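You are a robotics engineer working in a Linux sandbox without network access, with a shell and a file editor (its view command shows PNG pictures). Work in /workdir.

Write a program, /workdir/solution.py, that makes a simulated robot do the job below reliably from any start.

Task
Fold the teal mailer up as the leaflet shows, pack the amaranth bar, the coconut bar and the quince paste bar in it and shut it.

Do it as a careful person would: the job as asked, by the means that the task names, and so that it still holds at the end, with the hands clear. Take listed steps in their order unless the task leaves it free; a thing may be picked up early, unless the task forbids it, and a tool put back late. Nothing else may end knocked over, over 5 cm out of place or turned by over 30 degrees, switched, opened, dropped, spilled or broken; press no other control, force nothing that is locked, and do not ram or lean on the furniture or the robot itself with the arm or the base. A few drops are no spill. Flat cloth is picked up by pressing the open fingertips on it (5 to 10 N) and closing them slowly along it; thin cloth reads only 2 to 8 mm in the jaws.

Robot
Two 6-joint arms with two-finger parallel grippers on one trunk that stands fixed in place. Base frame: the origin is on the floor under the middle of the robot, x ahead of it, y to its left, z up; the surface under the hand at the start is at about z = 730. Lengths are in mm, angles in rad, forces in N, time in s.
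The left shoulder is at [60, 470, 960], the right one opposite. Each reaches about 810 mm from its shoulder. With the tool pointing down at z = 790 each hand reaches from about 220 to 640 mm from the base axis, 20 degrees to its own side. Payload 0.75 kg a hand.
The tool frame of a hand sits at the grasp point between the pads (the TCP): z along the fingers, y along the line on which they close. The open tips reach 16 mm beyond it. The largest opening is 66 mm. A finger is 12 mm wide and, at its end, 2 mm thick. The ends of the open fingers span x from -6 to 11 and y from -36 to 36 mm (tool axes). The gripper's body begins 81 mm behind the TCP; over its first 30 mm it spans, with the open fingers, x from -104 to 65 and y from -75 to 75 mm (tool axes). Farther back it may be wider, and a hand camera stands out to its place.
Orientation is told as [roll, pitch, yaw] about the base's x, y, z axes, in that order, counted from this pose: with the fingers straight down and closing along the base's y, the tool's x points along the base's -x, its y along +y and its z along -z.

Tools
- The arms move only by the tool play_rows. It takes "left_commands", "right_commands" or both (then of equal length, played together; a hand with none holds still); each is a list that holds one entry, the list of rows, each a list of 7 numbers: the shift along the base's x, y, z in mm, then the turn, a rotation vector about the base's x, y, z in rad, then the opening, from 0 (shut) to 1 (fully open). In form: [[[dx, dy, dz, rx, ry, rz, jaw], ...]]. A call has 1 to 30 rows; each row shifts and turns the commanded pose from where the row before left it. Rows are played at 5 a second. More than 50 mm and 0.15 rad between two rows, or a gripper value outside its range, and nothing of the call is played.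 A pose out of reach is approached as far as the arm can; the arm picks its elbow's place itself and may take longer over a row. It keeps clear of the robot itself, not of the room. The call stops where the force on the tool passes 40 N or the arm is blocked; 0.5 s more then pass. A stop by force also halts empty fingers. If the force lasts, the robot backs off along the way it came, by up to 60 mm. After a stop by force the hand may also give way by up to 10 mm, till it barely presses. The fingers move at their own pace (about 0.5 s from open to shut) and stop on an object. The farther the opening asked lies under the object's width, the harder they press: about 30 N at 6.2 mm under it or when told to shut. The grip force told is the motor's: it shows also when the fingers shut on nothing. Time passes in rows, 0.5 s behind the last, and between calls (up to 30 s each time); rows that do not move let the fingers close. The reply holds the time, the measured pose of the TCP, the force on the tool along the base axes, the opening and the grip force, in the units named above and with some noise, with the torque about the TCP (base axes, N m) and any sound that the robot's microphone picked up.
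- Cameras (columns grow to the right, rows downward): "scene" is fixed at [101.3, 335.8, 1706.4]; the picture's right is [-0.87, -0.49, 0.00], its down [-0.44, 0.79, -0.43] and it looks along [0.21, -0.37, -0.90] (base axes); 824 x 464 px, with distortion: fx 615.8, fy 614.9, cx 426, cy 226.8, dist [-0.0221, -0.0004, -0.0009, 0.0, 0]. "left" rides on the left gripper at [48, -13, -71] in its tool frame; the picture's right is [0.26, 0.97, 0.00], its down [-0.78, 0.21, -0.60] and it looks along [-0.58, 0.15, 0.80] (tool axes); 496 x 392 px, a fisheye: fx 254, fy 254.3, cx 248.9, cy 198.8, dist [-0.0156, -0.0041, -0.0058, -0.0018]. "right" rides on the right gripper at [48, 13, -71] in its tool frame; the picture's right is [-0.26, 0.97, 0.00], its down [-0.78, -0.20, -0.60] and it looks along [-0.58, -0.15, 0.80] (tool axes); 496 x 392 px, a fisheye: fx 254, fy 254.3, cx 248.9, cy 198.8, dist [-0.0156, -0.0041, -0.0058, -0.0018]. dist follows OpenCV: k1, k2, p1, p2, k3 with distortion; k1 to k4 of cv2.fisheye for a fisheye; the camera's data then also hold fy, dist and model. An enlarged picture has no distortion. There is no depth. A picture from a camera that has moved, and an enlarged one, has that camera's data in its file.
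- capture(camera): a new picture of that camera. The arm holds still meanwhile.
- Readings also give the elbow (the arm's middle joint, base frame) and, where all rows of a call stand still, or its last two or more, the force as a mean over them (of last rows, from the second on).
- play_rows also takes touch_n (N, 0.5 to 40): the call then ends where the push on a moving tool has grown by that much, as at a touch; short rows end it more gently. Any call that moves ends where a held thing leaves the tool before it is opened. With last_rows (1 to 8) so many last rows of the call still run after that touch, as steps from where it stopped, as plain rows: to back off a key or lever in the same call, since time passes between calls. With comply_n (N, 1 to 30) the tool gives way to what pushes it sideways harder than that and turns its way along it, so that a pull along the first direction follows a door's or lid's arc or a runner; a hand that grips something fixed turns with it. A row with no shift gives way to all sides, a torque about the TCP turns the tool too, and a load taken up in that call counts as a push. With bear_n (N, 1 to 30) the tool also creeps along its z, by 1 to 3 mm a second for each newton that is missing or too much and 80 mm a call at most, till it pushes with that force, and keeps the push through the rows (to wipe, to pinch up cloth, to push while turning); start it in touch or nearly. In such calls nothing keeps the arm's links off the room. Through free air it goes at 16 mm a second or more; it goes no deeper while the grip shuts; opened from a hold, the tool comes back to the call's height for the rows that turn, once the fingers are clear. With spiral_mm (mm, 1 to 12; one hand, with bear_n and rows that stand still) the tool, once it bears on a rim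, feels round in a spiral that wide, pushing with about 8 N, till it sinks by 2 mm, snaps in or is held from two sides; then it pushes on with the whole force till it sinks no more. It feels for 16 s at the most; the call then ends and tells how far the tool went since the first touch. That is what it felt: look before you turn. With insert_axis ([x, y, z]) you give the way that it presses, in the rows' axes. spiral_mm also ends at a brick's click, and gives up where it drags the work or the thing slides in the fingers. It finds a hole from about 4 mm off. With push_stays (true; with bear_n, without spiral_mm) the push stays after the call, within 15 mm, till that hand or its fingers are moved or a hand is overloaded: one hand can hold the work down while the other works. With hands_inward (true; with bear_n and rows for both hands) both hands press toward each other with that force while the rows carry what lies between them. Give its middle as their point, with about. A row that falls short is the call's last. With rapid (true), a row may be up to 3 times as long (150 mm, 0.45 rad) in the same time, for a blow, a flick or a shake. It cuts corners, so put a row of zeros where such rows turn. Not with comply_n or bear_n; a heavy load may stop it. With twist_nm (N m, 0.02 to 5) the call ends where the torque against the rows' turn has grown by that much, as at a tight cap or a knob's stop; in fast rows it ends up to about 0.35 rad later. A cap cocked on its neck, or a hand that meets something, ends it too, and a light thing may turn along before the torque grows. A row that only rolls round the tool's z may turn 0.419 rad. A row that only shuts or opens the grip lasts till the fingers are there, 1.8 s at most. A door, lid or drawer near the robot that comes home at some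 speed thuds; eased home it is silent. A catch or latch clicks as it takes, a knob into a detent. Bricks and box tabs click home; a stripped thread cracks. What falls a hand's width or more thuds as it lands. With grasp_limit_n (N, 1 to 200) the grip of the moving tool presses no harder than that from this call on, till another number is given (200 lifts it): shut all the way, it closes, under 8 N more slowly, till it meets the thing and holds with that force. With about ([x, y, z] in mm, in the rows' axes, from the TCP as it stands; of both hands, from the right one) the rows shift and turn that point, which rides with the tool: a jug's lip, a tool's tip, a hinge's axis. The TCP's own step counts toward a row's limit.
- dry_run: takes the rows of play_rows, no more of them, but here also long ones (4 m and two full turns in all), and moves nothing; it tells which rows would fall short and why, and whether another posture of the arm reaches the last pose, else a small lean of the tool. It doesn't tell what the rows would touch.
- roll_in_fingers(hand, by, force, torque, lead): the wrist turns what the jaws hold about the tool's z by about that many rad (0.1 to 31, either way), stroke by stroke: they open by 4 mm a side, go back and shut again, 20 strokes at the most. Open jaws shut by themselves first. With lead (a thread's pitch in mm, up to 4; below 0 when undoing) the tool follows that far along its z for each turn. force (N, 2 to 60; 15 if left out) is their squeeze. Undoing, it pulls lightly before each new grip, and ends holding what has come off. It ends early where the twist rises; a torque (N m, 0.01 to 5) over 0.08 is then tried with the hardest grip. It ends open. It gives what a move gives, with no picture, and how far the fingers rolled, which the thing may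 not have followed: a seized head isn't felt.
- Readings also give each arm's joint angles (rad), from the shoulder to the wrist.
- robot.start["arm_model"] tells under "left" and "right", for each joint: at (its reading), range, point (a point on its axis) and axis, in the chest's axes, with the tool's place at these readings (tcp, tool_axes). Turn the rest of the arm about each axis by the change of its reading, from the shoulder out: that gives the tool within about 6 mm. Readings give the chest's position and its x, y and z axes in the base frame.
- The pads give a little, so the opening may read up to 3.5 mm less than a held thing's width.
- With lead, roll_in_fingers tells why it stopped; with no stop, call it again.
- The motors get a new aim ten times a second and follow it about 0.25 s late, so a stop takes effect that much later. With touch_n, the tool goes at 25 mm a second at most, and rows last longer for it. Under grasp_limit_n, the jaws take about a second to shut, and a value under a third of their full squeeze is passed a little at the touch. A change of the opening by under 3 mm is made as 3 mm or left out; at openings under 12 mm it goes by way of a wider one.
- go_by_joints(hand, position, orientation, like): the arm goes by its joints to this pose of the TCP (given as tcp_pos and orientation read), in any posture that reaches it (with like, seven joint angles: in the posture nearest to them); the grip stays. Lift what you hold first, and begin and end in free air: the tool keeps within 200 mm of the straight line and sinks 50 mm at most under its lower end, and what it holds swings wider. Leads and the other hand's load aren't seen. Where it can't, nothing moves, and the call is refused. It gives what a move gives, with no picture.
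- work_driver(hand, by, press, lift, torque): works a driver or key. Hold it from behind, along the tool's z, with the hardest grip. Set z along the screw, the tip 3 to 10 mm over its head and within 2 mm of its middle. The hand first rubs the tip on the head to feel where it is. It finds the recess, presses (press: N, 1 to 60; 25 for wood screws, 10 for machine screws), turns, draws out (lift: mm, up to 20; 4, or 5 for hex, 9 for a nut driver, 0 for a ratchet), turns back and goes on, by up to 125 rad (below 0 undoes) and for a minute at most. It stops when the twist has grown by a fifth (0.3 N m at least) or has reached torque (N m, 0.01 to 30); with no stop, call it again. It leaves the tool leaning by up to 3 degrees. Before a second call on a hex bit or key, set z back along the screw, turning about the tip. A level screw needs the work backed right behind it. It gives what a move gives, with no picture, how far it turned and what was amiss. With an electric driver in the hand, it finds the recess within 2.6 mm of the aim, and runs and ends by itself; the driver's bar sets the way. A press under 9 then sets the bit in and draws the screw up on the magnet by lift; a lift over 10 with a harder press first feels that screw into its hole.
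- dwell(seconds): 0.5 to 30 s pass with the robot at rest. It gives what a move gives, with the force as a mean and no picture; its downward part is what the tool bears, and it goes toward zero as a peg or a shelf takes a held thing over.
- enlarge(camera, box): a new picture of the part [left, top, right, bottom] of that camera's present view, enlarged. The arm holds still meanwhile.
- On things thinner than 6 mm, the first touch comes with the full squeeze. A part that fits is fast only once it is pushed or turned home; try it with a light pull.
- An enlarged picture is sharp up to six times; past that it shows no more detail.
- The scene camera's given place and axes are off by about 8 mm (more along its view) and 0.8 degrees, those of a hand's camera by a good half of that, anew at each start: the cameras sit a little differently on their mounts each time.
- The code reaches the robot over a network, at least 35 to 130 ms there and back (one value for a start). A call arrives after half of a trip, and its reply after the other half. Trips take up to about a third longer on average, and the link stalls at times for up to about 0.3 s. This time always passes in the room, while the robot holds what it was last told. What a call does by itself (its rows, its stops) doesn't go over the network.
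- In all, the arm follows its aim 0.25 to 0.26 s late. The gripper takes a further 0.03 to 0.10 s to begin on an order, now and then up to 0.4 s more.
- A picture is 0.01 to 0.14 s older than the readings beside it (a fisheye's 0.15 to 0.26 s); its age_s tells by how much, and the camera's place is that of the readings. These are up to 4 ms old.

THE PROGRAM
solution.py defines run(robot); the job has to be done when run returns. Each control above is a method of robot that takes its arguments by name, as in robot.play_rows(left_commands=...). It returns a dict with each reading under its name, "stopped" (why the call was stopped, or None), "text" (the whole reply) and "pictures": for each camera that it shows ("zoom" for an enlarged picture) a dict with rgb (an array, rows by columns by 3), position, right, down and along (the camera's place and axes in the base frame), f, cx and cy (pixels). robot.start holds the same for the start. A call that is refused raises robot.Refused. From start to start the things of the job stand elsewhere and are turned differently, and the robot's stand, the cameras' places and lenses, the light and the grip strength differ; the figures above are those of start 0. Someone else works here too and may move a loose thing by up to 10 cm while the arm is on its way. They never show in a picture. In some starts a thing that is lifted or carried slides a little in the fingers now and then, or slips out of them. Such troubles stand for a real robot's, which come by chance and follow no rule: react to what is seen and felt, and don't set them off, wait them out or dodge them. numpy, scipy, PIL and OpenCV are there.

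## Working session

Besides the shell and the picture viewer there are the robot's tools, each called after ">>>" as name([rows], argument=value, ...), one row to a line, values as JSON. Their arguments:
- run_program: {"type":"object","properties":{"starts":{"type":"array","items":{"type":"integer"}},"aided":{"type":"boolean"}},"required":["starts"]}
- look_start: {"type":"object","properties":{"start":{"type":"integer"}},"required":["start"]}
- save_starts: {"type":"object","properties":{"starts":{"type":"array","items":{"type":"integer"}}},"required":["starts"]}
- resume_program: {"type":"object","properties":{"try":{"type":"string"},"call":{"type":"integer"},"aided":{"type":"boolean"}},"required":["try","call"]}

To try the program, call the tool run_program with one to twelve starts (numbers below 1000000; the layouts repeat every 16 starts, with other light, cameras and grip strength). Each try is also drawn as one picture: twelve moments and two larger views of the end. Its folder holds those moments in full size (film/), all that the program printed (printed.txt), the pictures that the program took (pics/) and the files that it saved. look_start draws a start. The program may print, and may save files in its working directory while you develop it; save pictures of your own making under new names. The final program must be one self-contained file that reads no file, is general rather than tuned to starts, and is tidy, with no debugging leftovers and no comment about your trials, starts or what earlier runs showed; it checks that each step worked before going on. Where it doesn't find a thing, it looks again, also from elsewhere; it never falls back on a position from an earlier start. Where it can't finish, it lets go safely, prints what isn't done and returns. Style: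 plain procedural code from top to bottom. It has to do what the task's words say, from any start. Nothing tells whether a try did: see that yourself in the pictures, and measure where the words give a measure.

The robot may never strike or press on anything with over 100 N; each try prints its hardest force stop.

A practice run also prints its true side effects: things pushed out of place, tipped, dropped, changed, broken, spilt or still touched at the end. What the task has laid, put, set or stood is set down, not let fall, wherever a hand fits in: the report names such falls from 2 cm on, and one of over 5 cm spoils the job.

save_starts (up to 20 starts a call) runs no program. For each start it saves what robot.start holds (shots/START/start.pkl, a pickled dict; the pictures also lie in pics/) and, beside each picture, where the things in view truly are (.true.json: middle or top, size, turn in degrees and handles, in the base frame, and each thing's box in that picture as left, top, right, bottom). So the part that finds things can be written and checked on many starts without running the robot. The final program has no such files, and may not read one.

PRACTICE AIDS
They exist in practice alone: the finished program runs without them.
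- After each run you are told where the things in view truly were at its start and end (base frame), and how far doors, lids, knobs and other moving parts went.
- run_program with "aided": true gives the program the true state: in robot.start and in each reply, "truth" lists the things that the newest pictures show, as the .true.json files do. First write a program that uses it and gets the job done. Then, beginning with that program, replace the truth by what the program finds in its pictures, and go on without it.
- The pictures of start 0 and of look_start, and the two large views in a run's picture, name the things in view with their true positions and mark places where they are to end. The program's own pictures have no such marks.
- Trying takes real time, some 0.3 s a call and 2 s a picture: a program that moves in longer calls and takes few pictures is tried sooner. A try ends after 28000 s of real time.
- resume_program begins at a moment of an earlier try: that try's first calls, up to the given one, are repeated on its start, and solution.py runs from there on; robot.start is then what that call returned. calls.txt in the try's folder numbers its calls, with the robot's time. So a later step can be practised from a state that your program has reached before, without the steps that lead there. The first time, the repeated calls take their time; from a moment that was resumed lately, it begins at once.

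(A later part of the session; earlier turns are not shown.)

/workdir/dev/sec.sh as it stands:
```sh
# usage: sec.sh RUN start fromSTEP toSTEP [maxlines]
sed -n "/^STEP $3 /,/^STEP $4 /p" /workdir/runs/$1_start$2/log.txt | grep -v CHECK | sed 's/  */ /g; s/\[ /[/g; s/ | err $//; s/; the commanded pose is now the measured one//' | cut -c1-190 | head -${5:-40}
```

```bash
cd /workdir; cat src/g_sides.py; cat src/k_main.py
```

```text
# ---------------------------------------------------------------- holding the mailer by its front wall

def stand_by(hand):
    travel(hand, at(*own(hand, 200, -35, 160)), tool(hand, 30, 0, 135))


def let_go_front():
    if world.holder:
        hand, world.holder = world.holder, None
        move(hand, push=np.zeros(3))
        set_jaw(hand, .4)
        draw_back(hand, 110)
        stand_by(hand)


def grip_front(hand):
    """Take the front wall between the fingers, near this hand's end of it."""
    turn, spot = tool(hand, 37, 0, 180, (2, -90)), own(hand, 31, -97.5)
    travel(hand, at(*own(hand, 120, -70, 150)), turn, .5)
    travel(hand, on_panel('front', spot) - 50 * turn[:, 2], turn)
    look(hand)
    place_tip(hand, on_panel('front', spot), tries=1)
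    world.holder = hand
    set_jaw(hand, 0, grasp_limit_n=30)
    if not 1 < world.reply[hand + '_width'] < 5:
        raise Amiss('the fingers have missed the front wall')
    box.centre = box.centre + (on_panel('front', spot) - on_panel('front', spot, {'front': 87})) * [1, 1, 0]
    box.angles['front'] = 87


def hold_front(hand, place):
    """Hold the mailer down by its front wall, and first slide it to this place unless it lies there."""
    if world.holder != hand:
        let_go_front()
        grip_front(hand)
    if not lies_at(place, 12, 4):
        shift, angle = off_place(place)
        grip, turn = tip_pose(hand, arms[hand].joints)[0] - box.centre, about_z(angle)
        move(hand, push=np.zeros(3))
        move(hand, box.centre + shift + turn @ grip, turn=turn @ arms[hand].turn, step=8)
        box.centre, box.turn = box.centre + shift, turn @ box.turn
    if not arms[hand].push.any():
        move(hand, push=-12 * UP)


# ---------------------------------------------------------------- the ears

def fold_ear(hand, end):
    """Push an ear round with the shut fingers, far enough for it to stay square."""
    name, top = f'{hand} {end} ear', 155
    hold_front(OTHER[hand], EAR_PLACE)
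    turn = tool(hand, 45, -27, -54) if end == 'back' else tool(hand, 43, -10, -50)

    def place(angle, gap=0):
        height = 51.5 + np.interp(angle, [30, 110], [12, 34])
        return touching(name, own(hand, 118, height if end == 'back' else -height), {name: angle}, turn, gap)

    travel(hand, place(0, 8) - 70 * turn[:, 2], turn, 0)
    look(hand)
    place_tip(hand, place(0, 8), tries=1)
    move(hand, *map(place, np.linspace(0, top, 8)), step=9)
    shot(hand, 'bent')  #D
    wait(15)
    move(hand, *[place(angle, 3) for angle in (130, 105, 80)], step=12)
    draw_back(hand, 70)
    box.angles[name] = 90
    if end == 'back':
        measure(hand, 'back', 60, 95, 3)
    if measure(hand, name, 0, 90, 6) < 65:
        raise Amiss(f'the {name} does not stay folded')


def straighten_back(hand):
    """Bring the back wall upright again by a push on the lid."""
    hold_front(OTHER[hand], EAR_PLACE)
    turn = tool(hand, 48, 0, 0, (4, 90))

    def against(angle, gap=0):
        return touching('lid', own(hand, 38, 195), {'back': angle}, turn, gap)

    travel(hand, at(*own(hand, 170, 70, 190)), turn, 0)
    travel(hand, against(60, 6) - 45 * turn[:, 2], turn)
    place_tip(hand, against(60, 6), tries=1)
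    move(hand, *map(against, (70, 80, 91)), step=9)
    move(hand, against(78, 3), step=12)
    draw_back(hand, 60)
    box.angles['back'] = 85
    measure(hand, 'back', 60, 100, 3)
    travel(hand, at(*own(hand, 190, 30, 190)), turn)


# ---------------------------------------------------------------- the side walls

# The stages of drawing an inner wall home: the grip, the pull outward and downward, and how long it lasts.
PINCHES = [(14, 0, 22, 1), (14, 8, 27, 1), (20, 10, 27, 1), (20, 10, 27, 20)]


def rolled(hand, outer, roll):
    return {hand + ' outer': outer, hand + ' top': .35 * roll, hand + ' inner': .65 * roll}


def latched(hand):
    return {hand + ' outer': 90, hand + ' top': 81, hand + ' inner': 98}


def raise_side(hand):
    """Prise the side's free edge off the table, get behind it and crease the side wall."""
    hold_front(OTHER[hand], SIDE_PLACES[hand])
    inner, edge = hand + ' inner', own(hand, 205.6, -27, -HALF_CARD)
    for force in (11, 13, 15, 15, None):
        travel(hand, at(*own(hand, 205, -27, 70)), tool(hand, 10, 0, 90), .6)
        measure(hand, inner, 0, 40)
        if in_box(on_panel(inner, edge))[2] > 7:
            break
        if not force:
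            raise Amiss(f'the {hand} side does not lift off the table')
        prise(hand, [hand + ' top', inner], inner, edge, 56, force)
        box.angles[inner] = 12
    arms[hand].turn = tool(hand, 19, 0, 85, (3, -90))
    move(hand, beside(hand, inner, edge, 15, 14) + 25 * UP, beside(hand, inner, edge, 15, 14), step=14)
    poses = [(0, 12), (11, 23), (22, 32), (34, 32), (45, 32), (60, 32), (75, 34), (90, 35), (90, 43)]
    swing(hand, inner, edge, [rolled(hand, *pose) for pose in poses], 15, 1.5, 12)
    shot(hand, 'up')  #D
    wait(3)
    swing(hand, inner, edge - 3 * UP, [rolled(hand, *pose) for pose in ((88, 35), (70, 33), (45, 30))], 12, 0, 16)
    lift(hand, 40)
    box.angles.update(rolled(hand, 50, 30))
    look(hand, [rolled(hand, outer, roll) for outer in range(0, 71, 5) for roll in (5, 20, 35)])
    if box.angles[hand + ' outer'] < 25:
        raise Amiss(f'the {hand} side has not come up')


def leading(hand, outer, roll, gap=0):
    """The pose in which the inner finger's end lies on the side's inner wall, folded so far."""
    turn = tool(hand, 20, 0, 90, (np.interp(outer, [50, 86], [2, 10]), -90))
    end = touching(hand + ' inner', own(hand, 161, -18), rolled(hand, outer, roll), turn, gap, (SIDE[hand],))
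    return end - SIDE[hand] * turn[:, 1] * 14, turn, 28 / OPENING


def astride_wall(hand, x, z, width, lean):
    """The pose with the inner finger's end at this place and the outer finger outside the side wall."""
    turn = tool(hand, lean, 0, 90, (10, -90))
    return at(*own(hand, x, -18, z)) - SIDE[hand] * turn[:, 1] * width / 2, turn, width / OPENING


def wall_stands(hand):
    """Look at a side from over it: whether its wall stands upright."""
    travel(hand, at(*own(hand, 115, -38, 135)), tool(hand, 20, 0, 90, (10, -90)), 28 / OPENING)
    rolls = (60, 90, 120) if hand in box.rolled_over else (20, 35)
    look(hand, [latched(hand)] + [rolled(hand, outer, roll) for outer in range(36, 61, 8) for roll in rolls])
    return box.angles[hand + ' outer'] > 80


def bear_down(hand, pose, push):
    """Move on astride the side wall, pushing with this force (outward, upward)."""
    play({hand: rows_to(hand, *astride_wall(hand, *pose), push=box.turn @ own(hand, push[0], 0, push[1]), step=4)},
         grasp_limit_n=14)
    shot(hand, 'plunge')  #D
    if tip_pose(hand)[0][2] > astride_wall(hand, *pose)[0][2] + 8:
        raise Amiss(f'the {hand} inner wall does not give')


def lead_over(hand):
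    """Stand an open side up with the inner finger and lead it round the wall's top, so close that the upper crease bends first."""
    tip, turn, jaw = leading(hand, 35, 25, 12)
    travel(hand, tip + box.turn @ own(hand, 22, 0, 60), turn, jaw)
    place_tip(hand, tip, tries=1)
    play({hand: [row for pose in ((50, 30), (70, 35), (86, 42)) for row in rows_to(hand, *leading(hand, *pose), step=9)]})
    shot(hand, 'landed')  #D
    for angle, radius, force in ((40, 15, 9), (68, 17, 8), (96, 22, 7)):
        cos, sin = np.cos(np.radians(angle)), np.sin(np.radians(angle))
        bear_down(hand, (83 - radius * sin, 59 + radius * cos, 34, 20), (-force * cos, -force * sin))
    bear_down(hand, (65, 45, 28, 14), (0, -8))


def prop_up(hand):
    """Stand a side that is already rolled over up with the outer finger."""
    turn, name = tool(hand, 23, 0, 90, (10, -90)), hand + ' outer'

    def under(outer, gap=0):
        point = on_panel(name, own(hand, np.interp(outer, [50, 90], [138, 131]), -18, -2.5), {name: outer})
        return point + box.turn @ own(hand, gap, 0) + SIDE[hand] * turn[:, 1] * 30

    first = min(box.angles[name], 50)
    travel(hand, under(first, 9) - 70 * turn[:, 2], turn, 60 / OPENING)
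    place_tip(hand, under(first, 9), tries=1)
    move(hand, *map(under, np.linspace(first, 92, 5)), step=6)
    shot(hand, 'propped')  #D
    bear_down(hand, (61, 57, 27, 20), (-2, -3))
    bear_down(hand, (65, 45, 23, 14), (-2, -6))


def roll_in(hand):
    """Roll a side's inner wall down over the ears and pinch the two walls together till the tab clicks into the floor."""
    clicks = world.clicks
    if hand in box.rolled_over:
        prop_up(hand)
    else:
        lead_over(hand)
        box.rolled_over.add(hand)
    for *pose, force in ((69, 38, 21, 6, 7), (63, 30, 26, 3, 4), (56, 13, 30, 0, 2)):
        bear_down(hand, pose, (0, -force))
    play({hand: rows_to(hand, at(*own(hand, 77, -22, 16)), jaw=.2, push=np.zeros(3), step=2) + rows_to(hand) * 2},
         grasp_limit_n=30)
    shot(hand, 'snapped')  #D
    move(hand, at(*own(hand, 80, -20, 18)), step=3)
    for grip, outward, down, seconds in PINCHES:
        if world.clicks == clicks:
            set_jaw(hand, 0, grasp_limit_n=grip)
            move(hand, push=box.turn @ own(hand, outward, 0, -down))
            wait(seconds)
            shot(hand, 'pinch', [hand + ' top'])  #D
    move(hand, push=np.zeros(3))
    set_jaw(hand, .4)
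    box.angles.update(latched(hand) if world.clicks > clicks else rolled(hand, 50, 110))
    anchor(hand)
    move(hand, at(*own(hand, 80, -32, 75)), at(*own(hand, 110, -40, 120)), step=14)


def roll_side(hand):
    """Roll a side in; if its wall stands but no click was heard, press it home from above."""
    hold_front(OTHER[hand], SIDE_PLACES[hand])
    clicks = world.clicks
    for tries_left in (2, 1, 0):
        if wall_stands(hand) and world.clicks == clicks:
            press_wall(hand, 40, 18)
            shot(hand, 'pressed', [hand + ' top'])  #D
            move(hand, push=np.zeros(3))
            draw_back(hand, 80)
            wall_stands(hand)
        if box.angles[hand + ' outer'] > 80:
            break
        if not tries_left:
            raise Amiss(f'the {hand} wall has sprung open')
        roll_in(hand)
    box.angles.update({**latched(hand), hand + ' front ear': 90, hand + ' back ear': 90, 'front': 88, 'back': 88})
    box.locked.update(name for name in box.angles if name.startswith(hand))
    stand_by(hand)


def lean_lid():
    """Push the lid back a little by the tuck flap's edge: its wing overhangs the way of the side wall."""
    hold_front(RIGHT, SIDE_PLACES[LEFT])
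    turn = tool(LEFT, 25, 0, 30)

    def against(lid, gap=0):
        return on_panel('tuck', (-38, 265 + gap, 0), {'lid': lid}) + 14 * turn[:, 2]

    travel(LEFT, at(-150, -35, 160), turn, 0)
    first = measure(LEFT, 'lid', -20, 20, 2)
    if first > -1:
        place_tip(LEFT, against(first, 14), tries=1)
        move(LEFT, *map(against, np.linspace(first, -25, 4)), step=9)
        shot(LEFT, 'bent')  #D
        move(LEFT, against(0, 10), at(-150, -35, 160), step=14)
        box.angles['lid'] = -4
        if measure(LEFT, 'lid', -20, 20, 2) > 3:
            raise Amiss('the lid does not stay back')


def press_wall(hand, lean, force):
    """Press the shut fingers, leant outward, on the top of this hand's side wall."""
    turn = tool(hand, lean, 0, -90)
    travel(hand, at(*own(hand, 175, -20, 130)), turn, 0)
    travel(hand, at(*own(hand, 125, 10, 110)), turn)
    look(hand)
    place_tip(hand, at(*own(hand, 81, 10, 68)))
    if touch_down(hand, at(*own(hand, 80, 10, 61)), force) < box.centre[2] + 46:
        raise Amiss(f'the {hand} wall does not bear the fingers')


# ---------------------------------------------------------------- the job

STEPS = [('find the mailer', survey),
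         ('make room on the table', clear_work_zone),
         ('crease the tuck flap', crease_tuck),
         ('lift the lid off the table', lift_back),
         ('raise the front', raise_front),
         ('raise the back', raise_back),
         ('fold the right back ear', fold_ear, RIGHT, 'back'),
         ('fold the right front ear', fold_ear, RIGHT, 'front'),
         ('fold the left back ear', fold_ear, LEFT, 'back'),
         ('fold the left front ear', fold_ear, LEFT, 'front'),
         ('set the back upright', straighten_back, LEFT),
         ('raise the left side', raise_side, LEFT),
         ('roll the left side over', roll_side, LEFT),
         ('lean the lid clear of the right side', lean_lid),
         ('raise the right side', raise_side, RIGHT),
         ('roll the right side over', roll_side, RIGHT),
         ('fold the right wing', fold_wing, RIGHT),
         ('fold the left wing', fold_wing, LEFT),
         ('open the lid wide', open_lid),
         ('pack the first bar', pack_bar, 0),
         ('pack the second bar', pack_bar, 1),
         ('pack the third bar', pack_bar, 2),
         ('shut the lid', shut_lid)]


def clear_hands():
    """Let go of everything, a bar where it was taken, and bring both hands out of the way."""
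    for hand in SIDE:
        resync(hand)
        arms[hand].turn = tip_pose(hand)[1]
    if world.carried and holds_bar():
        tip, turn = world.taken_at
        move(LEFT, np.array([*tip_pose(LEFT)[0][:2], table_height() + CARRY_HEIGHT]))
        move(LEFT, np.array([*tip[:2], table_height() + CARRY_HEIGHT]), turn=turn, step=16)
        set_down(tip)
    elif world.carried:
        let_go_bar()
    for hand in sorted(SIDE, key=lambda hand: hand == world.holder):
        if 1 < world.reply[hand + '_width'] < 36:
            set_jaw(hand, (world.reply[hand + '_width'] + 22) / OPENING)
        if tip_pose(hand)[0][2] < table_height() + 150:
            draw_back(hand, 100)
        if np.linalg.norm(in_box(tip_pose(hand)[0])[:2]) < 200 and box.angles.get('back', 0) > 45:
            stand_by(hand)
    world.holder = None
    stand_aside()


def attempt(goal, step, *details):
    """Do a step; if something is amiss, clear the hands, find the mailer anew and try again."""
    for again in range(5):
        try:
            if again:
                clear_hands()
                find_again(130, 30, doubts())
            step(*details)
            return True
        except (Amiss, world.robot.Refused) as trouble:
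            print(f'{goal}: {trouble}')
            amiss(goal, trouble)  #D
    return False


def run(robot):
    begin(robot)
    for done, step in enumerate(STEPS):
        if not attempt(*step):
            attempt('let go', clear_hands)
            print('Not done:', '; '.join(goal for goal, *_ in STEPS[done:]))
            return
```

```bash
cd /workdir; cat src/a_geom.py src/b_arm.py
```

```text
import re
import time
from itertools import chain, product
from types import SimpleNamespace

import cv2
import numpy as np
from scipy.optimize import least_squares
from scipy.spatial.transform import Rotation

LEFT, RIGHT = 'left', 'right'
SIDE = {LEFT: 1, RIGHT: -1}
OTHER = {LEFT: RIGHT, RIGHT: LEFT}
UP = np.array([0., 0., 1.])

world = SimpleNamespace()                       # robot, newest reply, scene camera, who holds what
box = SimpleNamespace()                         # the mailer's place and crease angles
arms = {hand: SimpleNamespace() for hand in SIDE}


class Amiss(Exception):
    """A step has not gone as planned."""


# ---------------------------------------------------------------- geometry

def unit(v):
    return np.asarray(v, float) / np.linalg.norm(v)


def turn_by(vector):
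    return cv2.Rodrigues(np.asarray(vector, float))[0]


def turn_of(matrix):
    return Rotation.from_matrix(matrix).as_rotvec()


def about_y(angle):
    c, s = np.cos(angle), np.sin(angle)
    return np.array([[c, 0, s], [0, 1, 0], [-s, 0, c]])


def about_z(angle):
    c, s = np.cos(angle), np.sin(angle)
    return np.array([[c, -s, 0], [s, c, 0], [0, 0, 1]])


def heading(matrix):
    return np.arctan2(matrix[1, 0], matrix[0, 0])


def inside(polygon, points):
    a, b = polygon[None], np.roll(polygon, -1, 0)[None]
    x, y = points[:, :1], points[:, 1:2]
    cut = a[..., 0] + (b[..., 0] - a[..., 0]) * (y - a[..., 1]) / (b[..., 1] - a[..., 1] + 1e-9)
    return (((a[..., 1] > y) != (b[..., 1] > y)) & (x < cut)).sum(1) % 2 == 1


# ---------------------------------------------------------------- the mailer
# The mailer's frame lies in the middle of its floor: x to the right wall, y to the lid, z up.

HALF_CARD = 1.5


def mailer_panels():
    """Each panel's parent, a point on its crease, the crease's direction and its flat outline."""
    def mirrored(half):
        return half + [(-x, y) for x, y in half[::-1]]

    table = {
        'floor': (None, (0, 0), (0, 0), mirrored([(83.3, -51.5), (83.3, 51.5)])),
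        'front': ('floor', (0, -51.5), (-1, 0), mirrored(
            [(1, -99.2), (6, -100.8), (9.4, -104.4), (11.2, -110.1), (80.3, -110.1), (80.3, -51.5)])),
        'back': ('floor', (0, 51.5), (1, 0), mirrored([(80.3, 51.5), (80.3, 110.6)])),
        'lid': ('back', (0, 110.6), (1, 0), mirrored([(72.6, 110.6), (72.6, 210)])),
        'tuck': ('lid', (0, 210), (1, 0), mirrored(
            [(67.5, 210), (67.5, 241.4), (65.9, 249.3), (61, 256.6), (54.2, 261.2), (45.7, 262.9)]))}
    for hand, side in SIDE.items():
        for name, parent, crease, outline in (
                ('outer', 'floor', 83.3,
                 [(83.3, -51.6), (89, -53), (142.4, -53), (142.4, 53), (89, 53), (83.3, 51.6)]),
                ('top', hand + ' outer', 142.4, [(142.4, -48.7), (149.2, -48.4), (149.2, 48.4), (142.4, 48.7)]),
                ('inner', hand + ' top', 149.2, [(149.2, -48.4), (205.6, -45.5), (205.6, 45.5), (149.2, 48.4)]),
                ('front ear', 'front', 79.9,
                 [(79.9, -108), (101.8, -106.8), (127, -92.4), (127, -59), (122.8, -54.7), (79.9, -54.7)]),
                ('back ear', 'back', 79.9,
                 [(79.9, 54.7), (122.8, 54.7), (127, 59), (127, 92.4), (101.8, 106.8), (79.9, 108)]),
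                ('wing', 'lid', 72.1,
                 [(72.1, 113.4), (80, 114.4), (85.8, 116.7), (96.6, 123.6), (105.8, 132.6), (114, 143),
                  (121.9, 155.6), (121.9, 186), (72.1, 204.2)])):
            table[f'{hand} {name}'] = (parent, (-side * crease, 0), (0, side),
                                       [(-side * x, y) for x, y in outline][::-side])
    return {name: SimpleNamespace(parent=parent, pivot=np.array([*pivot, 0.]), axis=np.array([*axis, 0.]),
                                  outline=np.array(outline, float))
            for name, (parent, pivot, axis, outline) in table.items()}


PANELS = mailer_panels()


def panel_frames(angles):
    """Turn and shift that bring each panel from the flat blank to its folded place."""
    frames = {None: (np.eye(3), np.zeros(3))}
    for name, panel in PANELS.items():
        fold = turn_by(panel.axis * np.radians(angles.get(name, 0)))
        turn, shift = frames[panel.parent]
        frames[name] = (turn @ fold, turn @ (panel.pivot - fold @ panel.pivot) + shift)
    del frames[None]
    return frames


def edge_samples():
    """Points along the rims of both faces of all panels: their panel's number, place and direction."""
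    found = []
    for number, panel in enumerate(PANELS.values()):
        steps = np.roll(panel.outline, -1, 0) - panel.outline
        beyond = panel.outline + steps / 2 + [.8 * unit([y, -x]) for x, y in steps]
        panel.creased = np.any([inside(other.outline, beyond) for other in PANELS.values()], 0)
        for start, step in zip(panel.outline, steps):
            count = int(np.linalg.norm(step) / 4.5)
            found += [(number, *(start + step * (i + .5) / count), face, *unit(step), 0)
                      for i in range(count) for face in (-HALF_CARD, HALF_CARD)]
    found = np.array(found)
    return found[:, 0].astype(int), found[:, 1:4], found[:, 4:7]


EDGE_PANEL, EDGE_POINT, EDGE_ALONG = edge_samples()


def at(x, y, z):
    """A point of the mailer's frame in the base frame."""
    return box.centre + box.turn @ [x, y, z]


def table_height():
    return box.centre[2] - HALF_CARD


def in_box(point):
    return (point - box.centre) @ box.turn


def on_panel(name, point, angles=None):
    """Where a point of the flat blank is now, or would be with some crease angles changed."""
    turn, shift = panel_frames({**box.angles, **(angles or {})})[name]
    return at(*(turn @ np.asarray(point, float) + shift))


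def tilt(lean, toward):
    side = np.radians(toward)
    return turn_by(np.radians(lean) * np.array([-np.sin(side), np.cos(side), 0]))


def leaning(lean, toward, spin):
    """Fingers down, the camera on the side `spin`, the wrist leant to the side `toward` (degrees)."""
    return tilt(lean, toward) @ about_z(np.radians(spin)) @ np.diag([1., -1, -1])


def tool(hand, lean, toward, spin, second_lean=(0, 0)):
    """The same in the mailer's frame, and then leant to another side: told for the right hand, mirrored for the left."""
    turn = tilt(*second_lean) @ leaning(lean, toward, spin)
    return box.turn @ (turn if hand == RIGHT else np.diag([-1, 1, 1]) @ turn @ np.diag([1, -1, 1]))


def own(hand, x, y, z=0.):
    """A point told for the right hand's half of the mailer, in this hand's half."""
    return np.array([-SIDE[hand] * x, y, z], float)

# ---------------------------------------------------------------- the arms

DOWN = np.diag([-1., 1., -1.])                  # the tool's axes at orientation zero
TIP = np.array([3.5, 0, 17.3])                  # between the fingers' ends, in the tool frame
OPENING = 66.
LINKS = np.array([(0, 0, 0), (60, 0, 300), (0, 0, 0), (0, 0, 300), (0, 0, 0), (0, 0, 200.)])
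STIFFNESS = np.array([240, 265, 227, 60, 80, 20.])              # N m per rad
FRICTION = np.array([3.5, 17.3, 7.8, 4.6, 4.9, 5.8]) * 1e-3     # how far a moving joint trails for it
SHOULDER_STOP, ELBOW_STRAIGHT = 1.215, .3
HAND_BODY = [((-36, -92, -200), (36, 92, -62)), ((-128, -45, -200), (78, 45, -60))]    # with a margin, in the tool frame
OPEN_FINGERS = [((-32, -62, -90), (32, 62, 0))]
ERROR_SPREAD = np.array([.02, .02, .02, .04, .04, .04, 4, 4, 3, 1.5, 1.5, 1.5])


def shoulder(hand):
    return np.array([60., 470 * SIDE[hand], 960])


def forward(hand, joints):
    place, turn = shoulder(hand), np.eye(3)
    for number, (angle, link) in enumerate(zip(joints, LINKS)):
        turn = turn @ (about_y(angle) if number in (1, 2, 4) else about_z(-SIDE[hand] * angle))
        place = place + turn @ link
    return place, turn


def inverse(hand, place, turn, near=None):
    """The joint angles for a pose of the TCP, or None out of reach."""
    side, upper, bend = SIDE[hand], np.hypot(60, 300), np.arctan2(60, 300)
    wrist = place - 200 * turn[:, 2] - shoulder(hand)
    span = np.linalg.norm(wrist)
    if span > upper + 299.5:
        return None
    swing = np.arctan2(wrist[1], wrist[0])
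    lift = (np.arctan2(np.hypot(*wrist[:2]), wrist[2]) - bend
            - np.arccos(np.clip((upper ** 2 + span ** 2 - 300 ** 2) / (2 * upper * span), -1, 1)))
    elbow = np.pi + bend - np.arccos(np.clip((upper ** 2 + 300 ** 2 - span ** 2) / (600 * upper), -1, 1))
    rest = (about_z(swing) @ about_y(lift + elbow)).T @ turn
    postures = [np.array([-side * swing, lift, elbow, -side * np.arctan2(g * rest[1, 2], g * rest[0, 2]),
                          g * np.arccos(np.clip(rest[2, 2], -1, 1)),
                          -side * np.arctan2(g * rest[2, 1], -g * rest[2, 0])]) for g in (1, -1)]
    return postures[0] if near is None else min(postures, key=lambda q: np.abs(q - near)[3:5].sum())


def take_in(reply):
    world.reply = reply
    world.clicks += 'heard: click' in reply['text']


def read_pose(hand):
    reply = world.reply
    return (np.array(reply[hand + '_tcp_pos'], float),
            Rotation.from_euler('xyz', reply[hand + '_orientation']).as_matrix() @ DOWN)


def read_joints(hand):
    told = np.delete(np.array(world.reply[hand + '_joint angles'], float), 2)
    exact = inverse(hand, *read_pose(hand), told)
    return told if exact is None else exact


def tip_at(hand, joints, errors=None):
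    """The fingertips' true pose at these readings, given the arm's measured errors."""
    errors = arms[hand].errors if errors is None else errors
    place, turn = forward(hand, joints + errors[:6])
    return place + errors[6:9] + turn @ (errors[9:] + TIP), turn


def tip_pose(hand, joints=None):
    place, turn = tip_at(hand, read_joints(hand) if joints is None else joints)
    return place + arms[hand].offset, turn


def joints_for(hand, tip, turn, near=None):
    arm = arms[hand]
    joints = inverse(hand, tip - arm.offset - arm.errors[6:9] - turn @ (arm.errors[9:] + TIP), turn, near)
    if joints is None or joints[1] - arm.errors[1] > SHOULDER_STOP or joints[2] - arm.errors[2] < ELBOW_STRAIGHT:
        raise Amiss(f'a place is out of the {hand} arm\'s reach')
    return joints - arm.errors[:6]


def giving(joints, work):
    """How far the soft joints give under the load whose work (N m) at a posture is `work`."""
    return np.array([work(joints + nudge) - work(joints) for nudge in 1e-5 * np.eye(6)]) / 1e-5 / STIFFNESS


def leads(hand, joints):
    """How far the command has to be ahead of each joint, when it rises and when it falls."""
    def weight(q):
        place, turn = forward(hand, q)
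        return 3.01 * np.cos(q[1]) - .6 * np.sin(q[1]) + .00525 * place[2] - .606 * turn[2, 2] - .019 * turn[2, 0]

    sag = giving(joints, weight)
    return sag + np.outer([1, -1], FRICTION + .22 * np.abs(sag)) + arms[hand].extra_leads


def trail(hand):
    """How far the commanded joints are ahead of the read ones."""
    joints = read_joints(hand)
    commanded = inverse(hand, *arms[hand].command, joints)
    return leads(hand, joints).mean(0) if commanded is None else commanded - joints


def anchor(hand):
    """Plan on from where the arm has really got to, without load."""
    arm = arms[hand]
    arm.joints = arm.aim = read_joints(hand)
    arm.travelled, arm.push = np.zeros(6), np.zeros(3)
    rising, falling = leads(hand, arm.joints)
    arm.slack = np.clip((trail(hand) - falling) / (rising - falling), 0, 1)


def rows_between(start, end, jaw):
    """Rows from one commanded pose to another."""
    shift, twist = end[0] - start[0], turn_of(end[1] @ start[1].T)
    count = int(max(np.linalg.norm(shift) / 48, np.linalg.norm(twist) / .145)) + 1
    return [[*map(float, shift / count), *map(float, twist / count), float(jaw)]] * count


def row_to(hand, joints, jaw, push):
    """The rows to one posture: each joint's command is led by its friction, its sag and the push."""
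    arm = arms[hand]
    aim = joints + (giving(joints, lambda q: tip_at(hand, q)[0] @ push / 1000) if push.any() else 0)
    change = aim - arm.aim
    moves = np.abs(change) > .0012
    arm.slack = np.where(moves, change > 0, arm.slack)
    arm.travelled = np.where(moves, change + arm.travelled * (change * arm.travelled > 0), arm.travelled)
    rising, falling = leads(hand, joints)
    start, arm.command = arm.command, forward(hand, aim + falling + arm.slack * (rising - falling))
    arm.aim, arm.joints, arm.jaw, arm.push = np.where(moves, aim, arm.aim), joints, jaw, push
    return rows_between(start, arm.command, jaw)


def rows_to(hand, tip=None, turn=None, jaw=None, push=None, step=10):
    """Rows straight from the planned pose to a new one; what isn't given is kept."""
    arm, rows = arms[hand], []
    (old_tip, old_turn), old_jaw, old_push = tip_pose(hand, arm.joints), arm.jaw, arm.push
    arm.turn = arm.turn if turn is None else turn
    shift = np.zeros(3) if tip is None else tip - old_tip
    twist = turn_of(arm.turn @ old_turn.T)
    opening = 0 if jaw is None else jaw - old_jaw
    load = np.zeros(3) if push is None else push - old_push
    count = int(max(np.linalg.norm(shift) / step, 130 * np.linalg.norm(twist) / step, np.linalg.norm(load) / 4.1)) + 1
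    for part in np.arange(1, count + 1) / count:
        joints = joints_for(hand, old_tip + shift * part, turn_by(twist * part) @ old_turn, arm.joints)
        rows += row_to(hand, joints, np.clip(old_jaw + opening * part, 0, 1), old_push + load * part)
    return rows


def command_outright(hand, joints):
    """Go to these joint angles; after it the commanded pose is known, whatever it was before."""
    arm = arms[hand]
    arm.command = forward(hand, joints)
    take_in(world.robot.go_by_joints(
        hand=hand, position=arm.command[0].tolist(), like=np.insert(joints, 2, 0).tolist(),
        orientation=Rotation.from_matrix(arm.command[1] @ DOWN).as_euler('xyz').tolist()))
    anchor(hand)


def resync(hand):
    """After a stop or another call that has changed the commanded pose by itself."""
    command_outright(hand, read_joints(hand) + leads(hand, read_joints(hand)).mean(0))


def rows_on(hand, left_over):
    """After a stop: rows that lead back to the plan, and on through the rows that are left of it."""
    arm = arms[hand]
    plan, (place, turn) = dict(vars(arm)), arm.command
    for row in left_over[::-1]:
        place, turn = place - row[:3], turn_by(row[3:6]).T @ turn
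    resync(hand)
    rows = rows_between(arm.command, (place, turn), left_over[0][6] if left_over else arm.jaw) + left_over
    vars(arm).update(plan)
    return rows


def play(rows, **options):
    """Play the rows of one hand or both. Card that springs out from between loose fingers ends a call, but not the move."""
    length = max(map(len, rows.values()))
    rows = {hand: part + [[0.] * 6 + part[-1][6:]] * (length - len(part)) for hand, part in rows.items()}
    for first in range(0, length, 30):
        take_in(world.robot.play_rows(
            **{hand + '_commands': [part[first:first + 30]] for hand, part in rows.items()}, **options))
        sprung = re.search(r'row (\d+) \((\w+) hand\): the held thing left', world.reply['stopped'] or '')
        if sprung and sprung[2] != world.holder and not world.carried:
            return play({hand: rows_on(hand, rows.get(hand, [])[first + int(sprung[1]):]) for hand in SIDE})
        if world.reply['stopped'] or 'out of reach' in world.reply['text']:
            raise Amiss(f'a move was cut short ({world.reply["stopped"] or "out of reach"})')


def move(hand, *tips, **how):
    play({hand: [row for tip in tips or [None] for row in rows_to(hand, tip, **how)]})


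def set_jaw(hand, jaw, **options):
    """Open or shut the fingers where they are."""
    arms[hand].jaw = jaw
    play({hand: [[0.] * 6 + [float(jaw)]] * 3}, **options)


def learn_leads(hand):
    """After a move through free air: how far each joint has trailed in the direction that it went."""
    arm, behind = arms[hand], trail(hand)
    rising = arm.travelled > 0
    miss = np.clip(behind - np.where(rising, *leads(hand, arm.joints)), -.012, .012) * (np.abs(arm.travelled) > .015)
    arm.extra_leads = arm.extra_leads + miss * np.where([rising, ~rising], .5, .1)
    anchor(hand)


def place_tip(hand, tip, turn=None, jaw=None, tries=2, step=15):
    """Straight through free air, and once more if the tip isn't there."""
    for _ in range(tries):
        anchor(hand)
        move(hand, tip, turn=turn, jaw=jaw, step=step)
        learn_leads(hand)
        if np.linalg.norm(tip_pose(hand)[0] - tip) < 1:
            break


def rows_by_joints(hand, tip, turn, jaw):
    arm = arms[hand]
    anchor(hand)
    start, goal = arm.joints, joints_for(hand, tip, turn)
    count = int(max(np.linalg.norm(tip - tip_pose(hand)[0]) / 40, np.abs(goal - start).max() / .13)) + 1
    arm.turn = turn
    return [row for i in range(count)
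            for row in row_to(hand, start + (goal - start) * (i + 1) / count, arm.jaw if jaw is None else jaw, arm.push)]


def travel(hand, tip, turn, jaw=None):
    """A long way through free air, straight in the joints."""
    travel_both({hand: (tip, turn, jaw)})


def travel_both(goals):
    play({hand: rows_by_joints(hand, *goal) for hand, goal in goals.items()})
    for hand in goals:
        learn_leads(hand)


def touch_down(hand, point, force):
    """Lower the tip onto a level face at this point and press; the height at which it stands."""
    play({hand: rows_to(hand, point, step=6) + rows_to(hand, push=-force * UP)})
    return tip_pose(hand)[0][2]


def lift(hand, height, step=20):
    anchor(hand)
    move(hand, tip_pose(hand)[0] + height * UP, step=step)


def draw_back(hand, length, step=20):
    """Leave along the fingers' own line."""
    anchor(hand)
    tip, turn = tip_pose(hand)
    move(hand, tip - length * turn[:, 2], step=step)


def wait(seconds):
    take_in(world.robot.dwell(seconds=seconds))
```

```bash
cd /workdir; ls runs | tail -30; ls runs/074_start64; cat dev/harness.py; sh dev/sec.sh 074 64 22 23 80
```

```text
072_start88
072_start90
072_start91
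072_start96
072_start97
072_start99
073_start100
073_start16
073_start23
073_start24
073_start27
073_start29
073_start32
073_start34
073_start64
073_start8
073_start88
073_start97
074_start100
074_start23
074_start35
074_start36
074_start37
074_start39
074_start41
074_start43
074_start45
074_start46
074_start64
074_start8
calls.txt
film
film.png
log.txt
pics
printed.txt
rec.pkl
s1.pkl
s10.pkl
s11.pkl
s12.pkl
s13.pkl
s14.pkl
s15.pkl
s16.pkl
s17.pkl
s18.pkl
s19.pkl
s2.pkl
s20.pkl
s21.pkl
s22.pkl
s3.pkl
s4.pkl
s5.pkl
s6.pkl
s7.pkl
s8.pkl
s9.pkl
solution.py

# ---- dev harness
import builtins, pickle, traceback, copy
np.set_printoptions(precision=1, suppress=True, linewidth=220)
_log = open('log.txt', 'w'); TRUTH = {}; REC = []; LEADLOG = []
def note(*a): builtins.print(*a, file=_log, flush=True)
SHORT = {'back wall': 'back', 'front wall': 'front', 'lid': 'lid', 'tuck flap': 'tuck'}
for _h in SIDE:
    for _c, _d in (('outer wall', 'outer'), ('wall top', 'top'), ('inner wall', 'inner'), ('front ear', 'front ear'), ('back ear', 'back ear'), ('lid wing', 'wing')): SHORT[_h + ' ' + _c] = _h + ' ' + _d
def true_angles(): return {SHORT[k[12:]]: t['now'] for k, t in TRUTH.items() if 'now' in t and k[12:] in SHORT}
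class Spy:
    def __init__(s, r, n=0):
        s.r, s.n, s.start, s.Refused = r, n, r.start, r.Refused; s.keep(r.start)
    def keep(s, r):
        for t in r.get('truth') or []: TRUTH[t['name']] = t
    def __getattr__(s, k):
        def f(**kw):
            s.n += 1; r = getattr(s.r, k)(**kw); s.keep(r)
            if k in ('capture', 'enlarge'):
                cam = kw['camera']
                try: pose = world.scene_camera if cam == 'scene' else hand_camera(cam)
                except Exception: pose = None
                REC.append(dict(n=s.n, kind=k, cam=cam, pose=pose, box=copy.deepcopy(vars(box)), truth=copy.deepcopy(TRUTH), fresh=[t['name'] for t in r.get('truth') or []], tips={h: tip_pose(h) for h in SIDE}, jaws={h: arms[h].jaw for h in SIDE}))
            else:
                for l in r['text'].split('\n'):
                    if not l.startswith(('left', 'right', 'chest', 'clock', 'stops so')) and l.strip(): note('  TEXT', s.n, l[:200])
            return r
        return f
def short(a): return ' '.join(f"{''.join(w[0] for w in k.split()[:-1]).upper()}{k.split()[-1]}={v:.0f}" for k, v in a.items() if abs(v) > 1.5)
def brief(a): return ' '.join(f"{''.join(w[0] for w in k.split()[:-1]).upper()}{k.split()[-1]}={v:.0f}" for k, v in a.items())
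def where():
    m = TRUTH.get('teal mailer'); return f"({m['centre'][0]:.0f},{m['centre'][1]:.0f},{m['yaw']:.0f},t{m['tilt']})" if m else ''
def changed(keys=()):
    a, told = true_angles(), vars(world).setdefault('told', {}); c = {k: v for k, v in a.items() if abs(v - told.get(k, 0)) > 1.5 or k in keys}; told.update(c); return brief(c)
def stamp(): return f'[{world.robot.n} t={world.reply["clock"]:.0f}]'
def tell(tag=''): note(stamp(), tag, f'est ({box.centre[0]:.0f},{box.centre[1]:.0f},{np.degrees(heading(box.turn)):.0f})', where(), changed())
def looked(hand, fitting, share, moved, angles):
    a = true_angles(); note(stamp(), ' look', hand[0], fitting, round(share, 2), np.round(moved).astype(int), where(), changed(), '| err', brief({k: angles.get(k, 0) - v for k, v in a.items() if abs(angles.get(k, 0) - v) > 5}))
SHOTS = True
def shot(hand, tag, keys=()):
    if SHOTS: time.sleep(.2); world.robot.capture(camera=hand)
    note(stamp(), ' ', tag, changed(keys), where(), 'tip', np.round(in_box(tip_pose(hand)[0])).astype(int), 'miss', np.round((tip_pose(hand)[0] - tip_pose(hand, arms[hand].joints)[0]) @ box.turn).astype(int), 'F', np.round(np.array(world.reply[hand + '_ft_force']) @ box.turn).astype(int), 'w', world.reply[hand + '_width'])
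def bar_true(name):
    t = TRUTH.get(name); return f"true {[round(v) for v in t['centre']]} {t['yaw']:.0f} t{t['tilt']}" if t else ''
def saw_bar(name, seen, mark): note(stamp(), ' saw', name[:3], *([np.round(seen[[0, 1, 3]]), round(np.degrees(seen[2]))] if mark else []), round(mark, 2), bar_true(name))
def bar_shot(name, tag):
    if SHOTS: time.sleep(.2); world.robot.capture(camera=LEFT)
    note(stamp(), ' ', name[:3], tag, bar_true(name), 'tip', np.round(tip_pose(LEFT)[0]), 'w', world.reply['left_width'], 'g', world.reply['left_gripper_force'], where(), changed())
class Halt(Exception): pass
MAXAMISS = 99
def amiss(goal, trouble):
    note(stamp(), 'AMISS', goal, '|', str(trouble)[:150], '| at', [f.name for f in traceback.extract_tb(trouble.__traceback__)][1:4]); world.amisses = vars(world).get('amisses', 0) + 1
    if world.amisses > MAXAMISS: raise Halt()
def checkpoint(name):
    w = {k: v for k, v in vars(world).items() if k not in ('robot', 'reply', 'amisses')}
    pickle.dump(dict(world=w, box=vars(box), arms={h: vars(a) for h, a in arms.items()}, n=world.robot.n, truth=TRUTH), open(name + '.pkl', 'wb')); note('CHECKPOINT', name, 'after call', world.robot.n, 'clock', world.reply['clock'])
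def resume(robot, path):
    d = pickle.load(open('/workdir/runs/' + path + '.pkl', 'rb')); TRUTH.update(d['truth'])
    vars(world).update(d['world']); vars(box).update(d['box'])
    for h in arms: vars(arms[h]).update(d['arms'][h])
    world.robot, world.reply = robot, robot.start; robot.n = d['n']
def steps(first=0, last=99):
    for i, step in list(enumerate(STEPS))[first:last + 1]:
        note('STEP', i, step[0])
        if not attempt(*step): return note('FAILED', i)
        checkpoint(f's{i + 1}')
    note('END', stamp(), where(), short(true_angles()))
def run(robot):
    try: body(Spy(robot))
    except Halt: note('HALTED')
    except Exception: note(traceback.format_exc())
    finally: pickle.dump(REC, open('rec.pkl', 'wb'))
import os
START = int(os.getcwd().split('start')[-1].split('_')[0])
def cheat():
    m = TRUTH['teal mailer']; box.centre = np.array([*m['centre'][:2], box.centre[2]]); box.turn = about_z(np.radians(m['yaw'])); box.angles = {k: v for k, v in true_angles().items() if abs(v) > 1.5}
STEP 22 shut the lid
[604 t=1210] look l 155 0.98 [1 2 1] (388,-27,-88,t0)
[608 t=1214] holding Linner=93 Ltop=86 (389,-27,-88,t0) tip [-80 10 61] miss [0 0 0] F [1 3 24] w 0.0
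[610 t=1217] look r 99 0.96 [6 -5 0] (390,-27,-87,t0) | err Ltop=-5
[613 t=1226] tipped lid=70 (393,-25,-84,t0) tip [42 -16 88] miss [2 1 4] F [0 2 2] w 0.0
[616 t=1229] look r 150 0.72 [2 -9 2] (393,-25,-84,t0) back=91 lid=29 | err back=5 Ltop=-5 lid=-8
[616 t=1229] look r 164 0.78 [3 -10 3] (393,-25,-84,t0) | err Ltop=-5 lid=-8
[619 t=1236] look r 71 0.56 [4 -2 1] (394,-25,-83,t0) | err back=6 Ltop=-5 lid=-9 Rwing=6 tuck=6
[619 t=1236] look r 111 0.96 [0 -3 1] (394,-25,-83,t0) | err Ltop=-5
[622 t=1243] lid, lag [0. 1. -2.] lid=38 tuck=84 (394,-25,-83,t0) tip [10 -10 122] miss [0 -1 2] F [-5 7 -1] w 44.5
[624 t=1245] lid, lag [0. 1. -2.] lid=44 tuck=99 (394,-25,-83,t0) tip [10 -14 113] miss [0 -2 3] F [-4 3 2] w 39.0
[626 t=1247] lid, lag [0. 1. -1.] lid=50 tuck=115 (394,-25,-83,t0) tip [10 -15 104] miss [0 -2 3] F [-4 4 1] w 34.2
[628 t=1249] lid, lag [1. -0. -1.] lid=59 tuck=119 (394,-25,-83,t0) tip [9 -21 93] miss [-1 -1 4] F [-4 2 0] w 32.0
[630 t=1251] lid, lag [1. 1. 1.] lid=68 tuck=117 (394,-25,-83,t0) tip [9 -25 81] miss [-1 -2 3] F [1 -2 6] w 32.2
[632 t=1253] lid, lag [1. -1. 1.] lid=75 tuck=117 (394,-25,-83,t0) tip [9 -27 71] miss [-2 -1 2] F [-2 -1 4] w 33.2
[634 t=1255] lid, lag [-4. -5. -0.] lid=76 tuck=101 (394,-25,-83,t0) tip [14 -37 71] miss [2 4 2] F [4 -2 2] w 58.5
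[636 t=1257] lid, lag [-1. -2. 1.] lid=86 tuck=94 (394,-25,-83,t0) tip [11 -42 61] miss [2 4 1] F [0 2 4] w 58.5
[638 t=1258] lid, lag [-0. 0. -2.] lid=91 tuck=89 (394,-25,-83,t0) tip [10 -45 56] miss [1 3 4] F [0 2 4] w 58.5
[640 t=1259] down (394,-25,-83,t0) tip [10 -46 54] miss [1 1 2] F [-3 4 16] w 59.0
[645 t=1294] look r 251 0.98 [-3 -2 0] (394,-25,-83,t0) | err Ltop=-5
[646 t=1294] holding Ltop=86 (394,-25,-83,t0) tip [-78 4 61] miss [-2 -1 0] F [-1 -1 19] w 0.0
[649 t=1300] look l 4 0.03 [0 4 1] (389,61,-83,t23) Linner=106 Ltop=73 | err Linner=-8 Ltop=8
[649 t=1300] look l 40 0.31 [40 17 12] (389,61,-83,t23) | err Linner=-8 Ltop=8
[649 t=1300] look l 53 0.4 [39 10 14] (389,61,-83,t23) | err back=-7 Linner=-8 Ltop=8
[649 t=1300] AMISS shut the lid | the left camera does not see the mailer as it should lie | at ['shut_lid', 'look']
[662 t=1351] AMISS shut the lid | a move was cut short (out of reach) | at ['shut_lid', 'hold_front', 'grip_front']
[673 t=1379] AMISS shut the lid | a move was cut short (out of reach) | at ['shut_lid', 'hold_front', 'grip_front']
[677 t=1383] AMISS shut the lid | a move was cut short (out of reach) | at ['clear_hands', 'stand_by', 'travel']
[679 t=1384] AMISS shut the lid | it found no way there; nothing moved | at ['clear_hands', 'resync', 'command_outright']
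FAILED 22
```

```bash
cd /workdir; cat dev/pic.py; ls runs/074_start64/pics | tail -30; tail -50 runs/074_start64/calls.txt | cut -c1-200; cat runs/074_start64/printed.txt | tail
```

```text
# usage: pic.py RUN cols width n n n ...   (my call numbers)
import sys,glob,pickle
from PIL import Image, ImageDraw
run=sorted(glob.glob(f'/workdir/runs/{sys.argv[1]}*'))[-1]; cols=int(sys.argv[2]); w=int(sys.argv[3])
R=pickle.load(open(run+'/rec.pkl','rb')); P=sorted(glob.glob(run+'/pics/*.png'),key=lambda f:int(f.split('/')[-1].split('_')[0])); P=P[len(P)-len(R):]
M={r['n']:p for r,p in zip(R,P)}
fs=[(n,M[n]) for n in map(int,sys.argv[4:])]
ims=[Image.open(f).convert('RGB') for _,f in fs]; ims=[i.resize((w,round(i.height*w/i.width)),Image.LANCZOS) for i in ims]
h=max(i.height for i in ims); W=Image.new('RGB',(w*cols,h*((len(ims)+cols-1)//cols)))
for k,(i,(n,f)) in enumerate(zip(ims,fs)):
    ImageDraw.Draw(i).text((3,3),f'{n} '+f.split('/')[-1][:-4],fill=(255,0,0),font_size=14); W.paste(i,(k%cols*w,k//cols*h))
W.save('/tmp/a.png'); print(W.size)
682_right.json
682_right.png
684_right.json
684_right.png
686_right.json
686_right.png
688_right.json
688_right.png
691_right.json
691_right.png
693_right.json
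693_right.png
695_right.json
695_right.png
697_right.json
697_right.png
702_right.json
702_right.png
703_left.json
703_left.png
706_left.json
706_left.png
715_scene.json
715_scene.png
716_zoom.json
716_zoom.png
728_scene.json
728_scene.png
729_zoom.json
729_zoom.png
629 1251.1 s play_rows
630 1251.3 s capture
631 1252.7 s play_rows
632 1253.0 s capture
633 1255.4 s play_rows
634 1255.7 s capture
635 1256.8 s play_rows
636 1257.1 s capture
637 1258.1 s play_rows
638 1258.3 s capture
639 1259.4 s play_rows
640 1259.7 s capture
641 1290.2 s dwell
642 1291.2 s play_rows
643 1292.8 s play_rows
644 1294.4 s play_rows
645 1294.7 s capture
646 1296.4 s capture
647 1298.3 s play_rows
648 1300.5 s play_rows
649 1300.8 s capture
650 1302.8 s go_by_joints
651 1303.5 s go_by_joints
652 1305.3 s play_rows
653 1311.9 s play_rows
654 1315.3 s play_rows
655 1321.5 s play_rows
656 1324.5 s play_rows
657 1324.5 s capture
658 1324.8 s enlarge
659 1328.0 s play_rows
660 1341.5 s play_rows
661 1346.5 s play_rows
662 1350.8 s play_rows
663 1351.6 s go_by_joints
664 1352.4 s go_by_joints
665 1353.8 s play_rows
666 1355.8 s play_rows
667 1358.3 s play_rows
668 1364.1 s play_rows
669 1367.1 s play_rows
670 1367.2 s capture
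671 1367.4 s enlarge
672 1370.7 s play_rows
673 1379.4 s play_rows
674 1380.2 s go_by_joints
675 1381.0 s go_by_joints
676 1382.3 s play_rows
677 1383.3 s play_rows
678 1384.1 s go_by_joints
shut the lid: the left camera does not see the mailer as it should lie
shut the lid: a move was cut short (out of reach)
shut the lid: a move was cut short (out of reach)
shut the lid: a move was cut short (out of reach)
shut the lid: it found no way there; nothing moved
```

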